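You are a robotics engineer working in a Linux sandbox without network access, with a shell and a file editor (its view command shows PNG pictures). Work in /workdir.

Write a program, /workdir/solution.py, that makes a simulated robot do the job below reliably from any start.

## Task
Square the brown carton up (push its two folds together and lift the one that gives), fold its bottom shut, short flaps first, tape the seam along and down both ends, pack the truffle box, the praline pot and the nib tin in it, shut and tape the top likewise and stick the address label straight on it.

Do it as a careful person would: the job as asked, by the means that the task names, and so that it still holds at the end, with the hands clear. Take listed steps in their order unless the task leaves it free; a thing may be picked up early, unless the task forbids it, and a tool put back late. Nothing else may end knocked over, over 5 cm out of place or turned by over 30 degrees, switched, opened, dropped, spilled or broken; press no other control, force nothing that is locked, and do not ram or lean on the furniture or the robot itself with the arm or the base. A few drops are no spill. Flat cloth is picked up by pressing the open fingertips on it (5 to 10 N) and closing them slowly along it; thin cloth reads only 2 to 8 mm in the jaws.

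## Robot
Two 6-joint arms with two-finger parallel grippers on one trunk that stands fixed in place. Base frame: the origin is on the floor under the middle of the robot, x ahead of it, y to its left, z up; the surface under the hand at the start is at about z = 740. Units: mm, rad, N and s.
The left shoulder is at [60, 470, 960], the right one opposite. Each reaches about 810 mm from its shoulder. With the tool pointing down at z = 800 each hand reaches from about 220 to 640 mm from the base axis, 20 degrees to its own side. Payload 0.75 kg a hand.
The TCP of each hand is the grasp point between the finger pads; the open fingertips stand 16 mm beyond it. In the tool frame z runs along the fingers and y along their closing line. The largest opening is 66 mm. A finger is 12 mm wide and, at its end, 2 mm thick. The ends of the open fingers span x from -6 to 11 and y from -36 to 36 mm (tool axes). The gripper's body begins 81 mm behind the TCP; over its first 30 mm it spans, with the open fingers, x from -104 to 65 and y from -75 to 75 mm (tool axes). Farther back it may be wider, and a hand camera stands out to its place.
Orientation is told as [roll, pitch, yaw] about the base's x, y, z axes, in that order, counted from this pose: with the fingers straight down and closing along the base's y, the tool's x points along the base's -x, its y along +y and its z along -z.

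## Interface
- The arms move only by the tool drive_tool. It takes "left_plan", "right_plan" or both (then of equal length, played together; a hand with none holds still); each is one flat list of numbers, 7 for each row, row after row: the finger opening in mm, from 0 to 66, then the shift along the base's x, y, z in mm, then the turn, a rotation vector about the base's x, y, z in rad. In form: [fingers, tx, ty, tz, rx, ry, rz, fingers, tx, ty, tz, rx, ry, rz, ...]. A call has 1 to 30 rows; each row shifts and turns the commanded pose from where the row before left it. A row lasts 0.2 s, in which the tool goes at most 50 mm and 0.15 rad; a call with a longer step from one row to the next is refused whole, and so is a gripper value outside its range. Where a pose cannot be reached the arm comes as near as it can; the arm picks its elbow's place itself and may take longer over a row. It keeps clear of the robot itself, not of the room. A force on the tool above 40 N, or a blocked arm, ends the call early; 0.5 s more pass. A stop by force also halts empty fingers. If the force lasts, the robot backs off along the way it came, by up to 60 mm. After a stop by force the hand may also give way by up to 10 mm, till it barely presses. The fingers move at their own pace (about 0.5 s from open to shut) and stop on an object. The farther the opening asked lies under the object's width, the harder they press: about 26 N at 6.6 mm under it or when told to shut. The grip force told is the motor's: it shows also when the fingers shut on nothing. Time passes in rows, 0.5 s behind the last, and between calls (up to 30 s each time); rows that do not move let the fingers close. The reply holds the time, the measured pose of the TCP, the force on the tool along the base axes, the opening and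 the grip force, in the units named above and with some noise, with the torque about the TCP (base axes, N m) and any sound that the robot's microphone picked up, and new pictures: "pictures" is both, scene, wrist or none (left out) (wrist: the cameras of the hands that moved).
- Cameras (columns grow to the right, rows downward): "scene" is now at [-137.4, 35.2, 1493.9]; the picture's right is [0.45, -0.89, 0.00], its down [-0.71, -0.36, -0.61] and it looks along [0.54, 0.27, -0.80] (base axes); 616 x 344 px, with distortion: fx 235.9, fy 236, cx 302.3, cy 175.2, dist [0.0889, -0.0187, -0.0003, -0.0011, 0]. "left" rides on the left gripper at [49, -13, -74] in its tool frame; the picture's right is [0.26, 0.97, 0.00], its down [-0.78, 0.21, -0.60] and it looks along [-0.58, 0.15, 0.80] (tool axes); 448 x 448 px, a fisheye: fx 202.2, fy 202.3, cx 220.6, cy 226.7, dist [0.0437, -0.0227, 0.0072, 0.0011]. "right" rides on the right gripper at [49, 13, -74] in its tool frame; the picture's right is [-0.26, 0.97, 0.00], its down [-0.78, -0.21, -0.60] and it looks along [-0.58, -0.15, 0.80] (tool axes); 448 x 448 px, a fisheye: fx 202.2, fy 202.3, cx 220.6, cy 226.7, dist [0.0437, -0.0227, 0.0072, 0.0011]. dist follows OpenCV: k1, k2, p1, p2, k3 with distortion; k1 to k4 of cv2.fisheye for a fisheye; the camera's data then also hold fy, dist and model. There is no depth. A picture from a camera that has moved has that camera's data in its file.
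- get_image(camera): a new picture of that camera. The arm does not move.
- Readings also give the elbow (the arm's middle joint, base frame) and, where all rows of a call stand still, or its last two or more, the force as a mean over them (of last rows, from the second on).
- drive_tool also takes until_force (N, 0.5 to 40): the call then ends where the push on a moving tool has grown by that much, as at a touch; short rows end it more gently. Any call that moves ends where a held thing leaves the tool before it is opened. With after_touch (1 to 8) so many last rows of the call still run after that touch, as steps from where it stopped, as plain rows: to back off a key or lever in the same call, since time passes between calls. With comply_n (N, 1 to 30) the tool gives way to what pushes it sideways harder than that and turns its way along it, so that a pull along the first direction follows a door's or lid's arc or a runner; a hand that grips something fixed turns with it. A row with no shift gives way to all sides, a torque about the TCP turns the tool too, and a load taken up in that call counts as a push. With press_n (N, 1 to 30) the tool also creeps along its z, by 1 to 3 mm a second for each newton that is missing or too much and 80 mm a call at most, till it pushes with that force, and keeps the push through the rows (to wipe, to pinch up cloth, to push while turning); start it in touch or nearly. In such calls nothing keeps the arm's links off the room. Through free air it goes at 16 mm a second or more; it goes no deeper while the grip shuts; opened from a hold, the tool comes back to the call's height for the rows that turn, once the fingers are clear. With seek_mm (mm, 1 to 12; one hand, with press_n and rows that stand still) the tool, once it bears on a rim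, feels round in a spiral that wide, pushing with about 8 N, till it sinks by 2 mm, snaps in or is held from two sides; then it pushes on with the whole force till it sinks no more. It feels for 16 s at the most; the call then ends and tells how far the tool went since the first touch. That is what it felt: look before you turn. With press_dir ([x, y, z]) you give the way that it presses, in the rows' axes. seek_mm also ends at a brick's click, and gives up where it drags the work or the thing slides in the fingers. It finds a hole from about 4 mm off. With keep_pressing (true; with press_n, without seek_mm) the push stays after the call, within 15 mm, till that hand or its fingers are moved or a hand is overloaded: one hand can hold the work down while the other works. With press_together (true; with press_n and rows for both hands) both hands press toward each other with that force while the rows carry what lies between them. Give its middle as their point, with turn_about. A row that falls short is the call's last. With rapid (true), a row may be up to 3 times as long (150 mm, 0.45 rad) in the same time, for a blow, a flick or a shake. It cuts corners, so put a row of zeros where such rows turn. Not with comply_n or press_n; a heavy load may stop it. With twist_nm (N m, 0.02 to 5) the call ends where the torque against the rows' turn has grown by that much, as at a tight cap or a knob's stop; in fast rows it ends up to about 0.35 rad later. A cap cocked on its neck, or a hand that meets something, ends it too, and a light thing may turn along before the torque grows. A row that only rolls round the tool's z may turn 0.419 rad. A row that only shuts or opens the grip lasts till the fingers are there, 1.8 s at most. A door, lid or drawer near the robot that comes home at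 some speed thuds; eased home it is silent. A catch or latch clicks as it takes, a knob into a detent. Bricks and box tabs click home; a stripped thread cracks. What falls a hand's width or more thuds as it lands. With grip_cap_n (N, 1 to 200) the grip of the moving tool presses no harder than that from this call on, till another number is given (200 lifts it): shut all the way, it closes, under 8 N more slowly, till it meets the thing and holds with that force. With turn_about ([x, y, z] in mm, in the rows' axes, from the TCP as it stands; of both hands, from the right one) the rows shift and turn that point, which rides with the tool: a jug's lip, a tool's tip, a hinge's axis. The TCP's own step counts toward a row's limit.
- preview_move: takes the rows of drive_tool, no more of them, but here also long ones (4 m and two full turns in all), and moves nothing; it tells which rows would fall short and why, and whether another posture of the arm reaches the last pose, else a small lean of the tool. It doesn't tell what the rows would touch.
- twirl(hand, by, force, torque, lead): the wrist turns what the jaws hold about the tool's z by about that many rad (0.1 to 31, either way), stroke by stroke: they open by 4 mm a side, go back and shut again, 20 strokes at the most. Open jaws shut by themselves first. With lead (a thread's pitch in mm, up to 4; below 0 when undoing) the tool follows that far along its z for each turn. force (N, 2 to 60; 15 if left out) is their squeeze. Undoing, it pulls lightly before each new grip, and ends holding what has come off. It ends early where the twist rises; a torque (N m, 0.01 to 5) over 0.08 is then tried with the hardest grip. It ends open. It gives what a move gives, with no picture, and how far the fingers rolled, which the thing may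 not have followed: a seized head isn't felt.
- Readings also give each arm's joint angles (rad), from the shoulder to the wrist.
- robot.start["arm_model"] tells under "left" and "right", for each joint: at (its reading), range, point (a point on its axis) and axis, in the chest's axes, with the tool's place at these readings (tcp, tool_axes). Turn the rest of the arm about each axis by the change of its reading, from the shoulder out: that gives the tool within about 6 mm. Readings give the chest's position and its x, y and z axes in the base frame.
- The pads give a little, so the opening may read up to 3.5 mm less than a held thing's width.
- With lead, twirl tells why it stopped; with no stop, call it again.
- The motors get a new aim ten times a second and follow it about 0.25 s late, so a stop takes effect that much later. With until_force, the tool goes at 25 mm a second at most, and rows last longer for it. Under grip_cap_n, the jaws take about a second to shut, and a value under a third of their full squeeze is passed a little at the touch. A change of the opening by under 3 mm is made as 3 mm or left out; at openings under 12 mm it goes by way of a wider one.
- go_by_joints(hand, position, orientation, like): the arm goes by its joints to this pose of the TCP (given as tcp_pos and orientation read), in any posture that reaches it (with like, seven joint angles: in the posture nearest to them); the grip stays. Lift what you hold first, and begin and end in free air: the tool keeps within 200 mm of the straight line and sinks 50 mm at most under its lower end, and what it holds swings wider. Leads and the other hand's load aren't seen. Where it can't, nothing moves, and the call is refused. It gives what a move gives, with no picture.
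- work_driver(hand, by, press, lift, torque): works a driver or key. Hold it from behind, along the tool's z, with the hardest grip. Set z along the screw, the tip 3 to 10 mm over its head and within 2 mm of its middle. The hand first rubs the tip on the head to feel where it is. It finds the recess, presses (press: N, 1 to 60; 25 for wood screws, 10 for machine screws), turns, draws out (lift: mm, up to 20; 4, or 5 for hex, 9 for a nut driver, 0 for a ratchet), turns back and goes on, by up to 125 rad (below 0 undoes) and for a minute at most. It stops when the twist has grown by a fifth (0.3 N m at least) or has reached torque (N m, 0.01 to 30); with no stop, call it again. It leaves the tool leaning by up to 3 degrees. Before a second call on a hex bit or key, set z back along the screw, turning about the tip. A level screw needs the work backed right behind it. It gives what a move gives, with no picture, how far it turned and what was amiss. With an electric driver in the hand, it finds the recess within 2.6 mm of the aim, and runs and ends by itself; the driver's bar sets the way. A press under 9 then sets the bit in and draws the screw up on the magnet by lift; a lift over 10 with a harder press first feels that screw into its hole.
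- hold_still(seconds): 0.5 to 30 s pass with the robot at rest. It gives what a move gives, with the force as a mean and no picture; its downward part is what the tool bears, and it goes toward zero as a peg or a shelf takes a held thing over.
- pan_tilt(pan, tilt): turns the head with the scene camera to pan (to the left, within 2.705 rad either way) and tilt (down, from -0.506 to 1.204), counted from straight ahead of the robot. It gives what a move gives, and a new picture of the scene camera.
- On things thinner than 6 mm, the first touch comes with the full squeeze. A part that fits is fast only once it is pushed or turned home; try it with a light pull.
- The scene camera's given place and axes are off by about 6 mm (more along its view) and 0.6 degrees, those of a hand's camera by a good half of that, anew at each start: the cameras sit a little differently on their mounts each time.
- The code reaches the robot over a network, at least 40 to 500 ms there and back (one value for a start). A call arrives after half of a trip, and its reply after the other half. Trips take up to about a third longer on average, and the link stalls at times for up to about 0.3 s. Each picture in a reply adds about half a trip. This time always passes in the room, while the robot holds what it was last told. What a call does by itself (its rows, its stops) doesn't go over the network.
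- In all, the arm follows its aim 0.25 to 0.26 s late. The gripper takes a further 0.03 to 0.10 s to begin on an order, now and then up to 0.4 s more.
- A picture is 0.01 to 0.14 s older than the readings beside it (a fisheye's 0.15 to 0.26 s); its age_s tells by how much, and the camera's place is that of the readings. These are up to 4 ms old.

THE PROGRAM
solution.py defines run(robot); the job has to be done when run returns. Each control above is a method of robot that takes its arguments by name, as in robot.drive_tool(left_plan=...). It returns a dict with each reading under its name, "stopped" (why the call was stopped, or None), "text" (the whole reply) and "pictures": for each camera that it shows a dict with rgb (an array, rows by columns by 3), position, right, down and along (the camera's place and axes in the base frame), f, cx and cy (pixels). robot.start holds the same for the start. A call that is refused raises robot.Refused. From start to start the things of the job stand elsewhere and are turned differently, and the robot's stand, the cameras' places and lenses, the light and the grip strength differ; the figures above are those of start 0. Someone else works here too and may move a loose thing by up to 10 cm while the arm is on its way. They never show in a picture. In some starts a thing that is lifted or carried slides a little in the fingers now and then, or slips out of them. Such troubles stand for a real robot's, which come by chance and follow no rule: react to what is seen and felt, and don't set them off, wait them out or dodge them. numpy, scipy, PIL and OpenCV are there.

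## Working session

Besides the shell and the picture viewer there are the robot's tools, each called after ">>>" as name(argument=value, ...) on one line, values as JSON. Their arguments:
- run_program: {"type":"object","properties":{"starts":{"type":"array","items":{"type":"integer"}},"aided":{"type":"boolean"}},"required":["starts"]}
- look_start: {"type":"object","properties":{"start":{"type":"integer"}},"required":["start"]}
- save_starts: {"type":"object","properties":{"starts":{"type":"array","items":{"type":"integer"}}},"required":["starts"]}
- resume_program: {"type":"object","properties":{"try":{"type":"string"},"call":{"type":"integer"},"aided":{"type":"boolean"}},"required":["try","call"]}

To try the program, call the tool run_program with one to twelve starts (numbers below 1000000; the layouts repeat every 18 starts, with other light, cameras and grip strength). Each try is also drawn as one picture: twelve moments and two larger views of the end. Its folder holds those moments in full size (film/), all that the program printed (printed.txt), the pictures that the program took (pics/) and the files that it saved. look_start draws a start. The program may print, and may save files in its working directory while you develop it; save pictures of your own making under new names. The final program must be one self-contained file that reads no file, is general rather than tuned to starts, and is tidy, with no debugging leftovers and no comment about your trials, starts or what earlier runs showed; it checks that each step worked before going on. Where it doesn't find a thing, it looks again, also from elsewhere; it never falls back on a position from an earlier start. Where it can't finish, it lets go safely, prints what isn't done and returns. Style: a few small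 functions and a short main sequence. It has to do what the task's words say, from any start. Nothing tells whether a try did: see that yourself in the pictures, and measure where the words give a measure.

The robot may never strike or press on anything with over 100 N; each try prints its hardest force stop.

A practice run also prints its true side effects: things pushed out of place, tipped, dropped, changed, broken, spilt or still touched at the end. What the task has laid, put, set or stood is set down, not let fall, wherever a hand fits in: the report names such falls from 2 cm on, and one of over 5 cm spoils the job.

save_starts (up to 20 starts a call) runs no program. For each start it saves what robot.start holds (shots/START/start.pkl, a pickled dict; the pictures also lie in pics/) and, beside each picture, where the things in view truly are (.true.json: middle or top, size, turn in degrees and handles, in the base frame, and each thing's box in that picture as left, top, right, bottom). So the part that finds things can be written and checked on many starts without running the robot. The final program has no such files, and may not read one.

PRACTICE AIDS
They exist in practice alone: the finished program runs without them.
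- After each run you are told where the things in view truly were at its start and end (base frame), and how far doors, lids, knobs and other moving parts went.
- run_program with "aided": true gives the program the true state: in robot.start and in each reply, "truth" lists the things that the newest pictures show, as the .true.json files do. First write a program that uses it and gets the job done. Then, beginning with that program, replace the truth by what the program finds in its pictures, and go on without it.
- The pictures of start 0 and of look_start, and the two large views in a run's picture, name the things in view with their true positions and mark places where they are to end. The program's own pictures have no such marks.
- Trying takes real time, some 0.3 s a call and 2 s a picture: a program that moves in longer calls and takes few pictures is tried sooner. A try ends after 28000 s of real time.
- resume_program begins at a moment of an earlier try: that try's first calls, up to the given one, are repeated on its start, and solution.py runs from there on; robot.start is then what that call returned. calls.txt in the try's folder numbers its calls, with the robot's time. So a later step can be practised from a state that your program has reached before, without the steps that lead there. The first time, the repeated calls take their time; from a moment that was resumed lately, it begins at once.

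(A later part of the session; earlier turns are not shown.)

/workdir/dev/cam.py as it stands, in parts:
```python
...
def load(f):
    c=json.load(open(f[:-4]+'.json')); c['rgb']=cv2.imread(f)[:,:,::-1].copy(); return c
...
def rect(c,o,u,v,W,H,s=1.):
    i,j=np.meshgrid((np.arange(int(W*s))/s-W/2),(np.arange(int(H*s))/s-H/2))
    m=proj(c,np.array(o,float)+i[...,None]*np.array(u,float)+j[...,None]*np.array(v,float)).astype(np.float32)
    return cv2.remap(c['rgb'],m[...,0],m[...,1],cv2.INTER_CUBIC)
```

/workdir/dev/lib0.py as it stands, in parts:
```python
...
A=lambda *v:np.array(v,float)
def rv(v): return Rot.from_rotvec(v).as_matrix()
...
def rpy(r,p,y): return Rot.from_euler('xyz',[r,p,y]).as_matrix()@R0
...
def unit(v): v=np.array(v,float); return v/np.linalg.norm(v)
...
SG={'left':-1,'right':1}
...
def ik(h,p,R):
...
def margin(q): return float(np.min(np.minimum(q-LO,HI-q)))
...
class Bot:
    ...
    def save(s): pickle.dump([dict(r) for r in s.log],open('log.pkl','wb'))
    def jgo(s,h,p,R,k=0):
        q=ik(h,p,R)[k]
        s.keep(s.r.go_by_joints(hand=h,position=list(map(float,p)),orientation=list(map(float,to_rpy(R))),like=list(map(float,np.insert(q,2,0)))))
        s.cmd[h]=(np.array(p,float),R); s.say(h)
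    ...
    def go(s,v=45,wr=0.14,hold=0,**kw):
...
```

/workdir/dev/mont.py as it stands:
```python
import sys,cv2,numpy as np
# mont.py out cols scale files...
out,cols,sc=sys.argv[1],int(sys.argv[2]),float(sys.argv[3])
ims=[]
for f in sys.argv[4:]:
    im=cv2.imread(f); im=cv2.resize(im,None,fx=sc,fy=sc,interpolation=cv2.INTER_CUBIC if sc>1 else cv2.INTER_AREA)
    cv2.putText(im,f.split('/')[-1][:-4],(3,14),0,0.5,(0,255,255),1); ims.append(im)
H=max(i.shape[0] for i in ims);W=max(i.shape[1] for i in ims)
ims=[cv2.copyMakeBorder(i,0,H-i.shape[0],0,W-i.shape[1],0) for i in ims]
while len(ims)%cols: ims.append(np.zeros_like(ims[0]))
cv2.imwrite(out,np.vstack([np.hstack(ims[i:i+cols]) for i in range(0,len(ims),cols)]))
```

View /tmp/m.png

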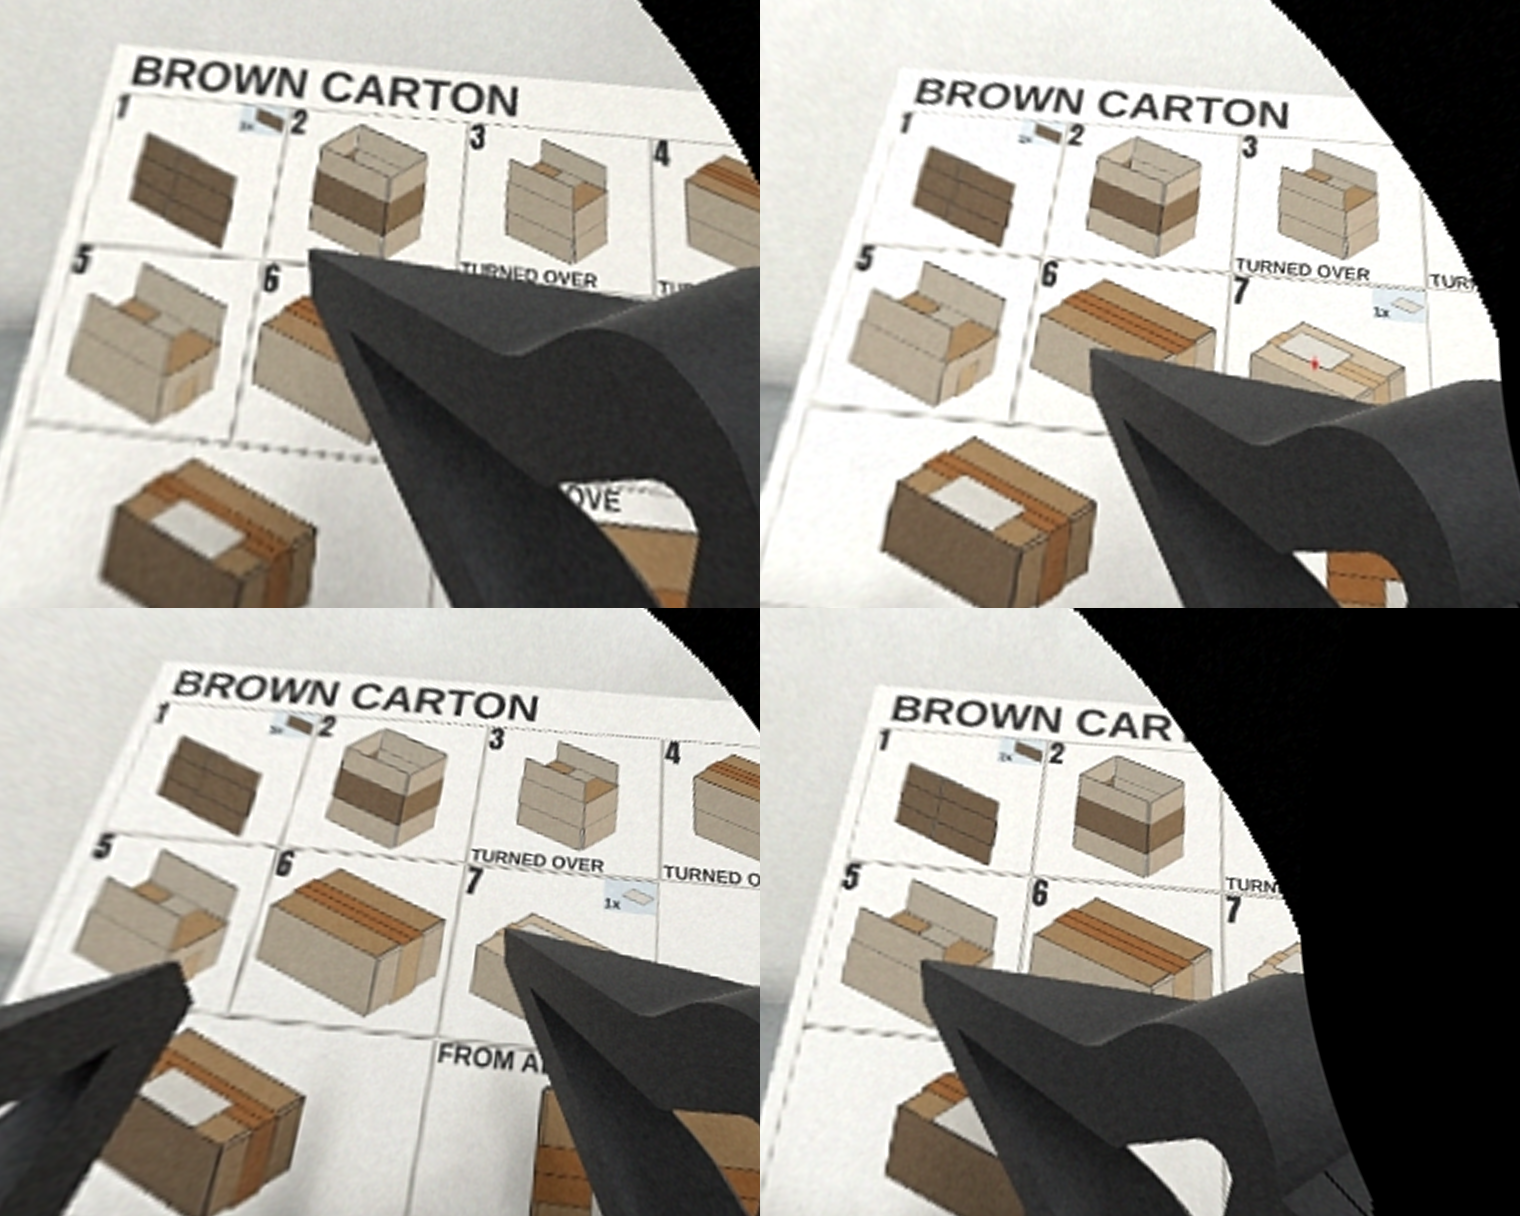

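View /tmp/m2.png

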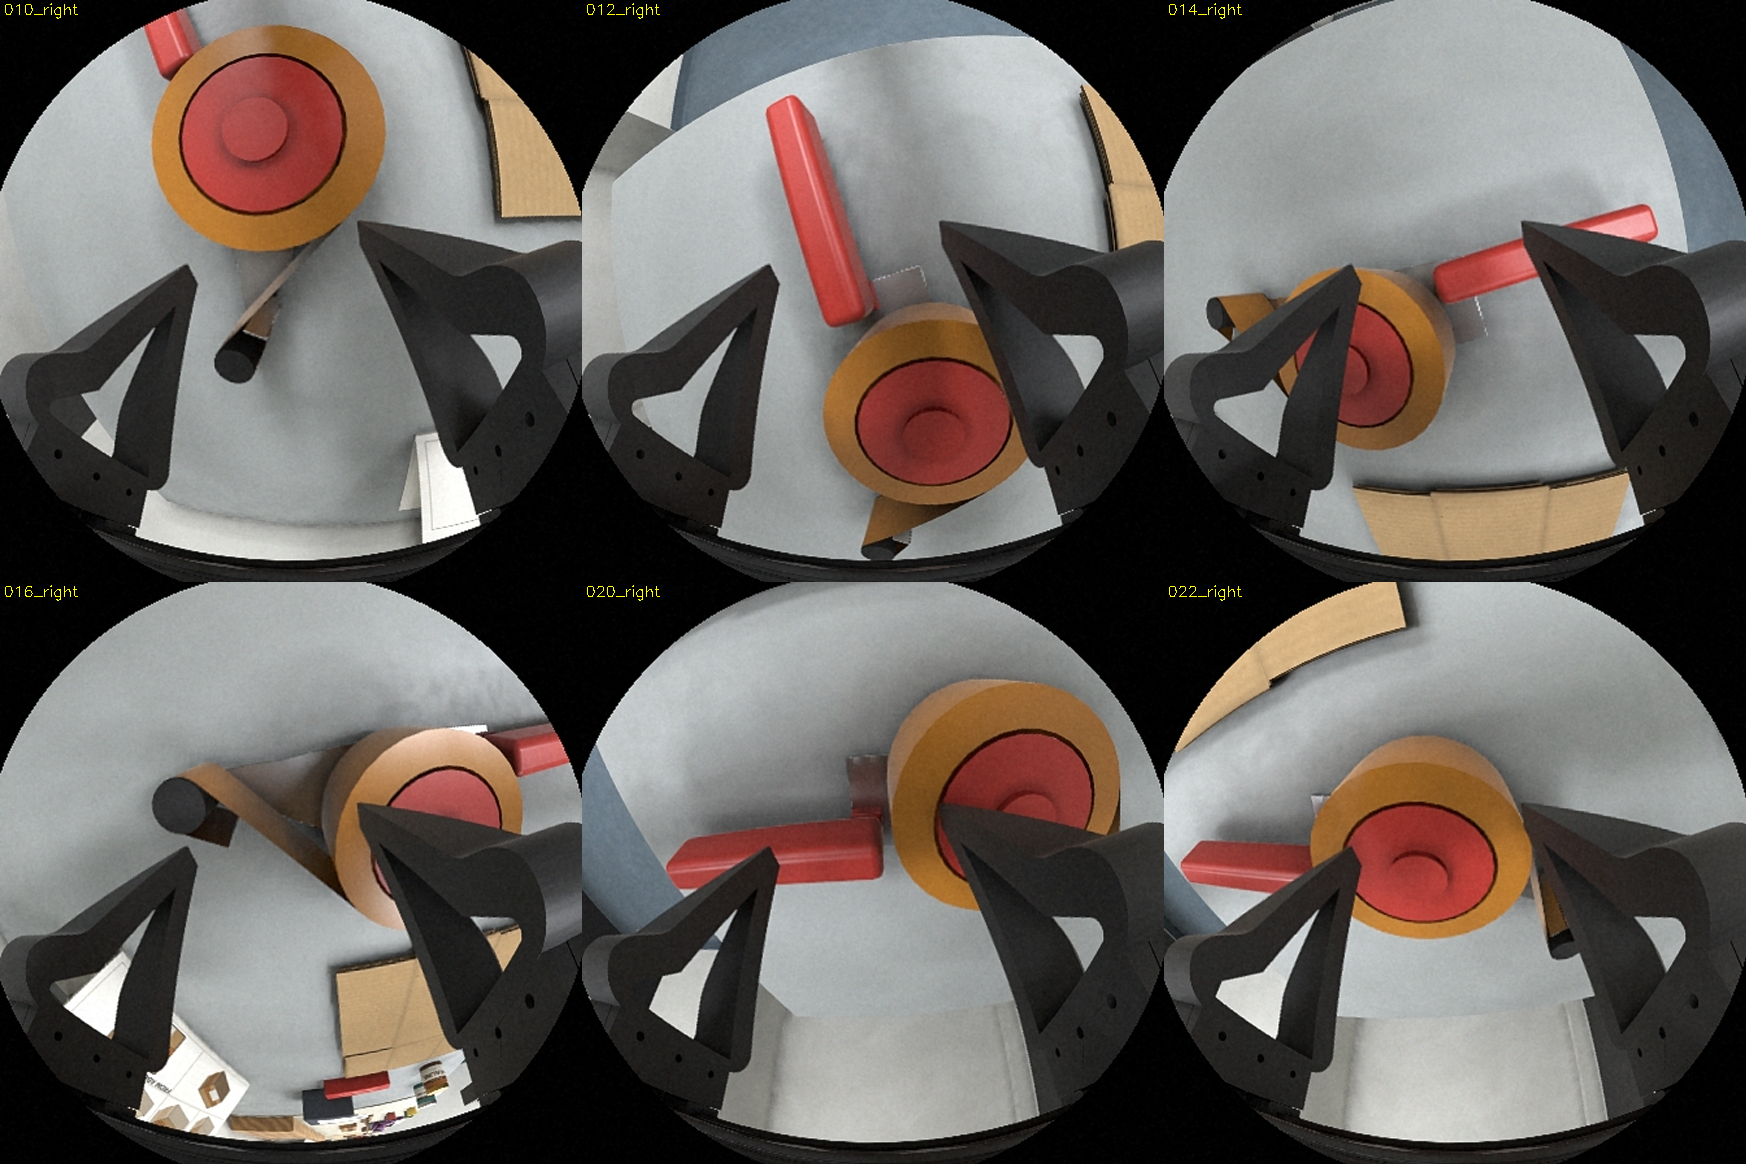

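```bash
cd /workdir
cat dev/lib0.py > solution.py; cat >> solution.py <<'EOF'
def run(robot):
    b=Bot(robot)
    rng=np.random.default_rng(1)
    C=A(480,-130,750)
    camt={'left':A(49,-13,-74),'right':A(49,13,-74)}
    camz={'left':A(-.58,.15,.8),'right':A(-.58,-.15,.8)}
    for h,o,park in (('right','left',A(300,400,1050)),('left','right',A(300,-450,1050))):
        b.go(**{o:(park,rpy(0,0,0))})
        n=0
        while n<22:
            p=A(rng.uniform(250,650),rng.uniform(-400,200),rng.uniform(860,1050))
            R=rv(np.r_[rng.normal(0,.5,2),0])@rpy(0,0,rng.uniform(-2.5,2.5))
            qs=ik(h,p,R)
            if not qs or margin(qs[0])<0.12 or qs[0][4]<0.3 or R[2,2]>-0.3: continue
            v=unit(C-p-R@camt[h])@R
            if v@unit(A(-.3,0,.95))<0.9: continue
            try: b.jgo(h,p,R)
            except robot.Refused as e: print('refused',e); continue
            b.go(**{h:(p,R)},pictures='wrist',hold=2); n+=1
        b.jgo(h,A(300,-400*SG[h],1050),rpy(0,0,0))
    b.save()
EOF
```

```text
(no output)
```

>>> run_program(starts=[0,16])

```text
start 0: the program ran to its end; ended at 164 s after 92 calls; force stops 0; side effects: none; picture: runs/005_start0/film.png
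truly, at the start (base frame, mm): truffle box middle [578.0, 88.0, 757.0], turned 3.0 degrees; brown carton inside top [438.0, -55.0, 818.0], turned -90.0 degrees; praline pot middle [405.0, 134.0, 773.0], turned 6.0 degrees; nib tin middle [380.0, 346.0, 776.0], turned 5.0 degrees; address label middle [615.0, 200.0, 815.0], turned -90.0 degrees; brown carton left bottom flap middle [398.0, -20.0, 748.0], turned to 0.0 degrees (shut 90.0, open 0.0); brown carton front bottom flap middle [394.0, -55.0, 742.0], turned to 0.0 degrees (shut 90.0, open 0.0); brown carton back bottom flap middle [394.0, -205.0, 751.0], turned to 0.0 degrees (shut 90.0, open 0.0); brown carton left wall middle [480.0, -20.0, 748.0], turned to 2.0 degrees (shut 90.0, open 0.0); brown carton back wall middle [480.0, -205.0, 751.0], turned to 178.0 degrees (shut 90.0, open 0.0); brown carton left top flap middle [562.0, -20.0, 748.0], turned to 0.0 degrees (shut 90.0, open 0.0); brown carton front top flap middle [566.0, -55.0, 742.0], turned to 0.0 degrees (shut 90.0, open 0.0)
truly, at the end (base frame, mm): truffle box middle [578.0, 88.0, 757.0], turned 3.0 degrees; brown carton inside top [438.0, -55.0, 818.0], turned -90.0 degrees; praline pot middle [405.0, 134.0, 773.0], turned 6.0 degrees; nib tin middle [380.0, 346.0, 776.0], turned 5.0 degrees; address label middle [615.0, 200.0, 815.0], turned -90.0 degrees; red tape gun middle [504.0, -466.0, 769.0], turned 10.0 degrees; brown carton back bottom flap middle [394.0, -205.0, 751.0], turned to 0.0 degrees (shut 90.0, open 0.0); brown carton back wall middle [480.0, -205.0, 751.0], turned to 178.0 degrees (shut 90.0, open 0.0)
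truly, parts that move: brown carton left bottom flap turns from 90 (shut) to 0 (open) degrees: 0 at the start, 0 to 0 on the way, 0 at the end; brown carton front bottom flap turns from 90 (shut) to 0 (open) degrees: 0 at the start, 0 to 0 on the way, 0 at the end; brown carton back bottom flap turns from 90 (shut) to 0 (open) degrees: 0 at the start, 0 to 0 on the way, 0 at the end; brown carton left wall turns from 90 (shut) to 0 (open) degrees: 2 at the start, 2 to 2 on the way, 2 at the end; brown carton back wall turns from 90 (shut) to 0 (open) degrees: 178 at the start, 178 to 178 on the way, 178 at the end; brown carton left top flap turns from 90 (shut) to 0 (open) degrees: 0 at the start, 0 to 0 on the way, 0 at the end; brown carton front top flap turns from 90 (shut) to 0 (open) degrees: 0 at the start, 0 to 0 on the way, 0 at the end; brown carton back top flap turns from 90 (shut) to 0 (open) degrees: 0 at the start, 0 to 0 on the way, 0 at the end
 [493. -73. 957.] err [ -0.6   2.4 -12.2] [1.  1.  0.2] F [-11.1, 10.5, -0.9] w 66.0 q [ 0.81  1.    0.47  0.35  1.1  -1.44]
76 left t 137.5 cmd [481. 153. 973.] err [  1.1   0.4 -20.9] [ 1.1  1.7 -0.1] F [11.3, -4.3, -3.3] w 66.0 q [0.29 0.76 1.18 1.14 1.6  0.14]
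77 left t 138.7 cmd [481. 153. 973.] err [  0.5   0.2 -20.8] [ 1.   1.9 -0.1] F [11.9, -3.9, -3.2] w 66.0 q [0.29 0.76 1.18 1.14 1.6  0.14]
78 left t 140.7 cmd [ 331.  141. 1048.] err [  0.2  -1.1 -10.9] [1.2 1.4 0.2] F [5.2, -5.8, 2.1] w 66.0 q [ 0.88 -0.05  1.77  0.01  0.98  1.34]
79 left t 141.9 cmd [ 331.  141. 1048.] err [  0.3  -1.2 -11.2] [1.2 1.3 0.2] F [4.7, -6.5, 2.5] w 66.0 q [ 0.88 -0.05  1.77  0.01  0.97  1.34]
80 left t 143.5 cmd [412.  20. 871.] err [-4.8  5.2 -9.4] [ 1.2  1.  -0.2] F [-6.1, 5.5, 1.8] w 66.0 q [0.74 0.67 1.35 0.64 0.93 0.23]
81 left t 144.7 cmd [412.  20. 871.] err [-4.3  4.5 -9.1] [ 1.1  1.  -0.2] F [-6.4, 5.9, 2.0] w 66.0 q [0.74 0.67 1.35 0.64 0.93 0.22]
82 left t 146.6 cmd [443.  78. 991.] err [ -1.3  -1.6 -17. ] [ 1.2  1.1 -0.9] F [6.9, -4.1, -2.4] w 66.0 q [0.63 0.28 1.88 1.65 0.49 1.42]
83 left t 147.8 cmd [443.  78. 991.] err [ -1.4  -1.5 -17. ] [ 1.3  1.2 -0.7] F [6.6, -5.0, -2.5] w 66.0 q [0.63 0.28 1.88 1.65 0.49 1.42]
84 left t 150.2 cmd [ 439.   45. 1036.] err [-1.2  2.7 -9.8] [0.8 1.1 0.7] F [-6.6, 5.5, -2.7] w 66.0 q [ 0.78  0.36  1.31  0.24  0.92 -0.31]
85 left t 151.3 cmd [ 439.   45. 1036.] err [-1.1  2.7 -9.7] [0.8 1.  0.6] F [-6.2, 6.9, -2.9] w 66.0 q [ 0.78  0.36  1.31  0.24  0.92 -0.31]
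86 left t 154.0 cmd [378. -56. 973.] err [ 0.6  1.4 -4.7] [ 0.6 -0.2 -0.5] F [0.9, -1.1, 2.8] w 66.0 q [0.89 0.48 1.47 0.95 0.53 2.18]
87 left t 155.1 cmd [378. -56. 973.] err [ 0.5  1.5 -5.2] [ 0.6  0.  -0.2] F [1.8, -0.5, 3.1] w 66.0 q [0.89 0.48 1.47 0.95 0.53 2.19]
88 left t 156.5 cmd [372. 139. 977.] err [  0.2  -0.4 -12.3] [ 1.3  1.1 -0.1] F [6.3, -3.6, -1.3] w 66.0 q [0.5  0.15 2.   1.19 0.86 1.94]
89 left t 157.7 cmd [372. 139. 977.] err [ -0.3  -0.1 -12.2] [ 1.3  1.2 -0.2] F [5.3, -3.6, -2.3] w 66.0 q [0.5  0.15 2.   1.2  0.86 1.94]
90 left t 160.3 cmd [310. -56. 982.] err [-2.   1.1 -9.5] [0.8 0.9 0. ] F [-4.5, 15.2, -3.8] w 66.0 q [ 1.25  0.85  0.56 -0.36  1.64  0.41]
91 left t 161.4 cmd [310. -56. 982.] err [-1.1  1.4 -9.4] [ 1.1  0.6 -0. ] F [-4.5, 14.7, -4.2] w 66.0 q [ 1.25  0.86  0.54 -0.36  1.66  0.4 ]
92 left t 163.8 cmd [ 300.  400. 1050.] err [ 1.   0.1 -3.6] [ 0.7  1.  -0.2] F [5.2, -1.3, 3.1] w 66.0 q [ 0.29 -0.34  1.97 -0.01  1.54  0.28]

start 16: the program ran to its end; ended at 176 s after 92 calls; force stops 0; side effects: none; picture: runs/005_start16/film.png
truly, at the start (base frame, mm): truffle box middle [491.0, 250.0, 757.0], turned -16.0 degrees; brown carton inside top [438.0, -55.0, 818.0], turned -90.0 degrees; praline pot middle [433.0, 100.0, 773.0], turned 143.0 degrees; nib tin middle [419.0, 339.0, 776.0], turned 61.0 degrees; address label middle [615.0, 200.0, 815.0], turned -90.0 degrees; brown carton front bottom flap middle [394.0, -55.0, 742.0], turned to 0.0 degrees (shut 90.0, open 0.0); brown carton left bottom flap middle [398.0, -20.0, 748.0], turned to 0.0 degrees (shut 90.0, open 0.0); brown carton back bottom flap middle [394.0, -205.0, 751.0], turned to 0.0 degrees (shut 90.0, open 0.0); brown carton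 left wall middle [480.0, -20.0, 748.0], turned to 2.0 degrees (shut 90.0, open 0.0); brown carton back wall middle [480.0, -205.0, 751.0], turned to 178.0 degrees (shut 90.0, open 0.0); brown carton left top flap middle [562.0, -20.0, 748.0], turned to 0.0 degrees (shut 90.0, open 0.0); brown carton front top flap middle [566.0, -55.0, 742.0], turned to 0.0 degrees (shut 90.0, open 0.0); brown carton back top flap middle [566.0, -205.0, 751.0], turned to 0.0 degrees (shut 90.0, open 0.0); label feeder middle [641.0, 200.0, 777.0], turned -90.0 degrees
truly, at the end (base frame, mm): truffle box middle [491.0, 250.0, 757.0], turned -16.0 degrees; brown carton inside top [438.0, -55.0, 818.0], turned -90.0 degrees; praline pot middle [433.0, 100.0, 773.0], turned 143.0 degrees; nib tin middle [419.0, 339.0, 776.0], turned 61.0 degrees; address label middle [615.0, 200.0, 815.0], turned -90.0 degrees; red tape gun middle [504.0, -466.0, 769.0], turned 10.0 degrees; brown carton back bottom flap middle [394.0, -205.0, 751.0], turned to 0.0 degrees (shut 90.0, open 0.0); brown carton back wall middle [480.0, -205.0, 751.0], turned to 178.0 degrees (shut 90.0, open 0.0)
truly, parts that move: brown carton front bottom flap turns from 90 (shut) to 0 (open) degrees: 0 at the start, 0 to 0 on the way, 0 at the end; brown carton left bottom flap turns from 90 (shut) to 0 (open) degrees: 0 at the start, 0 to 0 on the way, 0 at the end; brown carton back bottom flap turns from 90 (shut) to 0 (open) degrees: 0 at the start, 0 to 0 on the way, 0 at the end; brown carton left wall turns from 90 (shut) to 0 (open) degrees: 2 at the start, 2 to 2 on the way, 2 at the end; brown carton back wall turns from 90 (shut) to 0 (open) degrees: 178 at the start, 178 to 178 on the way, 178 at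 the end; brown carton left top flap turns from 90 (shut) to 0 (open) degrees: 0 at the start, 0 to 0 on the way, 0 at the end; brown carton front top flap turns from 90 (shut) to 0 (open) degrees: 0 at the start, 0 to 0 on the way, 0 at the end; brown carton back top flap turns from 90 (shut) to 0 (open) degrees: 0 at the start, 0 to 0 on the way, 0 at the end
md [493. -73. 957.] err [  0.5   2.6 -12. ] [1.  1.1 0.3] F [-9.5, 11.0, -1.3] w 65.9 q [ 0.81  1.01  0.46  0.35  1.11 -1.44]
76 left t 147.7 cmd [481. 153. 973.] err [  0.7   0.5 -20.7] [1.3 1.6 0.1] F [10.6, -3.7, -1.9] w 65.9 q [0.29 0.76 1.18 1.14 1.59 0.14]
77 left t 149.0 cmd [481. 153. 973.] err [  0.5   0.4 -20.2] [1.1 1.6 0.1] F [10.0, -3.2, -2.7] w 65.9 q [0.29 0.76 1.18 1.14 1.59 0.14]
78 left t 151.2 cmd [ 331.  141. 1048.] err [  1.   -0.2 -11.5] [1.1 1.3 0.1] F [4.4, -6.0, 1.7] w 65.9 q [ 0.87 -0.05  1.78  0.02  0.97  1.33]
79 left t 152.5 cmd [ 331.  141. 1048.] err [  1.2   0.2 -11.8] [1.3 1.1 0. ] F [4.9, -4.7, 1.3] w 65.9 q [ 0.87 -0.05  1.78  0.01  0.97  1.33]
80 left t 154.3 cmd [412.  20. 871.] err [-5.   4.7 -9.8] [ 1.5  1.2 -0. ] F [-6.4, 5.7, 1.7] w 65.9 q [0.74 0.67 1.34 0.64 0.93 0.24]
81 left t 155.6 cmd [412.  20. 871.] err [-4.7  3.7 -9.7] [ 1.1  1.1 -0.1] F [-6.3, 4.6, 1.4] w 65.9 q [0.74 0.67 1.34 0.64 0.93 0.23]
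82 left t 157.7 cmd [443.  78. 991.] err [ -1.2  -1.5 -16.9] [ 1.1  1.2 -0.4] F [7.1, -4.3, -1.5] w 65.9 q [0.63 0.28 1.88 1.66 0.49 1.42]
83 left t 159.0 cmd [443.  78. 991.] err [ -1.2  -1.3 -16.9] [ 1.   1.2 -0.2] F [7.4, -4.7, -2.0] w 65.9 q [0.63 0.28 1.88 1.66 0.49 1.42]
84 left t 161.5 cmd [ 439.   45. 1036.] err [ -0.3   2.7 -10.2] [0.7 0.9 0.3] F [-7.0, 6.2, -1.9] w 65.9 q [ 0.77  0.36  1.31  0.24  0.92 -0.32]
85 left t 162.8 cmd [ 439.   45. 1036.] err [ -0.1   2.5 -10.1] [0.7 0.9 0.3] F [-6.3, 6.2, -2.8] w 65.9 q [ 0.77  0.36  1.31  0.24  0.92 -0.32]
86 left t 165.6 cmd [378. -56. 973.] err [ 0.4  1.5 -5.8] [ 0.8  0.  -0.2] F [-0.5, 0.8, 1.0] w 65.9 q [0.89 0.48 1.47 0.94 0.53 2.2 ]
87 left t 166.9 cmd [378. -56. 973.] err [ 0.3  1.6 -6.2] [ 0.9  0.1 -0.2] F [-1.7, 1.5, 1.2] w 65.9 q [0.89 0.48 1.47 0.94 0.53 2.2 ]
88 left t 168.4 cmd [372. 139. 977.] err [  0.8  -0.1 -12.8] [ 0.9  0.9 -0.2] F [6.3, -4.7, -1.8] w 65.9 q [0.5  0.16 2.   1.21 0.86 1.92]
89 left t 169.7 cmd [372. 139. 977.] err [ -0.   -0.1 -12.8] [ 0.9  1.1 -0.2] F [6.0, -4.8, -2.2] w 65.9 q [0.5  0.15 2.   1.21 0.87 1.92]
90 left t 172.4 cmd [310. -56. 982.] err [ -1.1   1.4 -10.1] [0.9 0.7 0.3] F [-3.1, 9.9, -2.2] w 65.9 q [ 1.25  0.86  0.56 -0.36  1.65  0.41]
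91 left t 173.7 cmd [310. -56. 982.] err [-0.4  1.2 -9. ] [1.1 0.5 0.1] F [-5.0, 13.6, -3.9] w 65.9 q [ 1.25  0.86  0.55 -0.37  1.65  0.4 ]
92 left t 176.3 cmd [ 300.  400. 1050.] err [ 0.7 -0.5 -4.1] [ 0.5  0.9 -0.3] F [4.7, -2.2, 2.1] w 65.9 q [ 0.29 -0.34  1.97 -0.    1.53  0.28]
```

```bash
cd /workdir; ls runs/005_start0; python3 -c "
import sys; sys.path.insert(0,'/workdir/dev')
from cam import *
import pickle
L=pickle.load(open('runs/005_start0/log.pkl','rb'))
P=[(h,r['pictures'][h]) for r in L[1:] for h in r['pictures']]
ims=[]
for h,c in P[:4]+P[22:27]:
    im=rect(c,[480,-130,752],[0,-1,0],[-1,0,0],480,340,1.1)
    cv2.rectangle(im,(int((240-185)*1.1),int((170-124)*1.1)),(int((240+185)*1.1),int((170+124)*1.1)),(0,255,0),1)
    ims.append(im)
cv2.imwrite('/tmp/m.png',np.vstack([np.hstack(ims[i:i+3]) for i in (0,3,6)])[:,:,::-1])
"
```

```text
calls.txt
film
film.png
log.pkl
pics
printed.txt
solution.py
```

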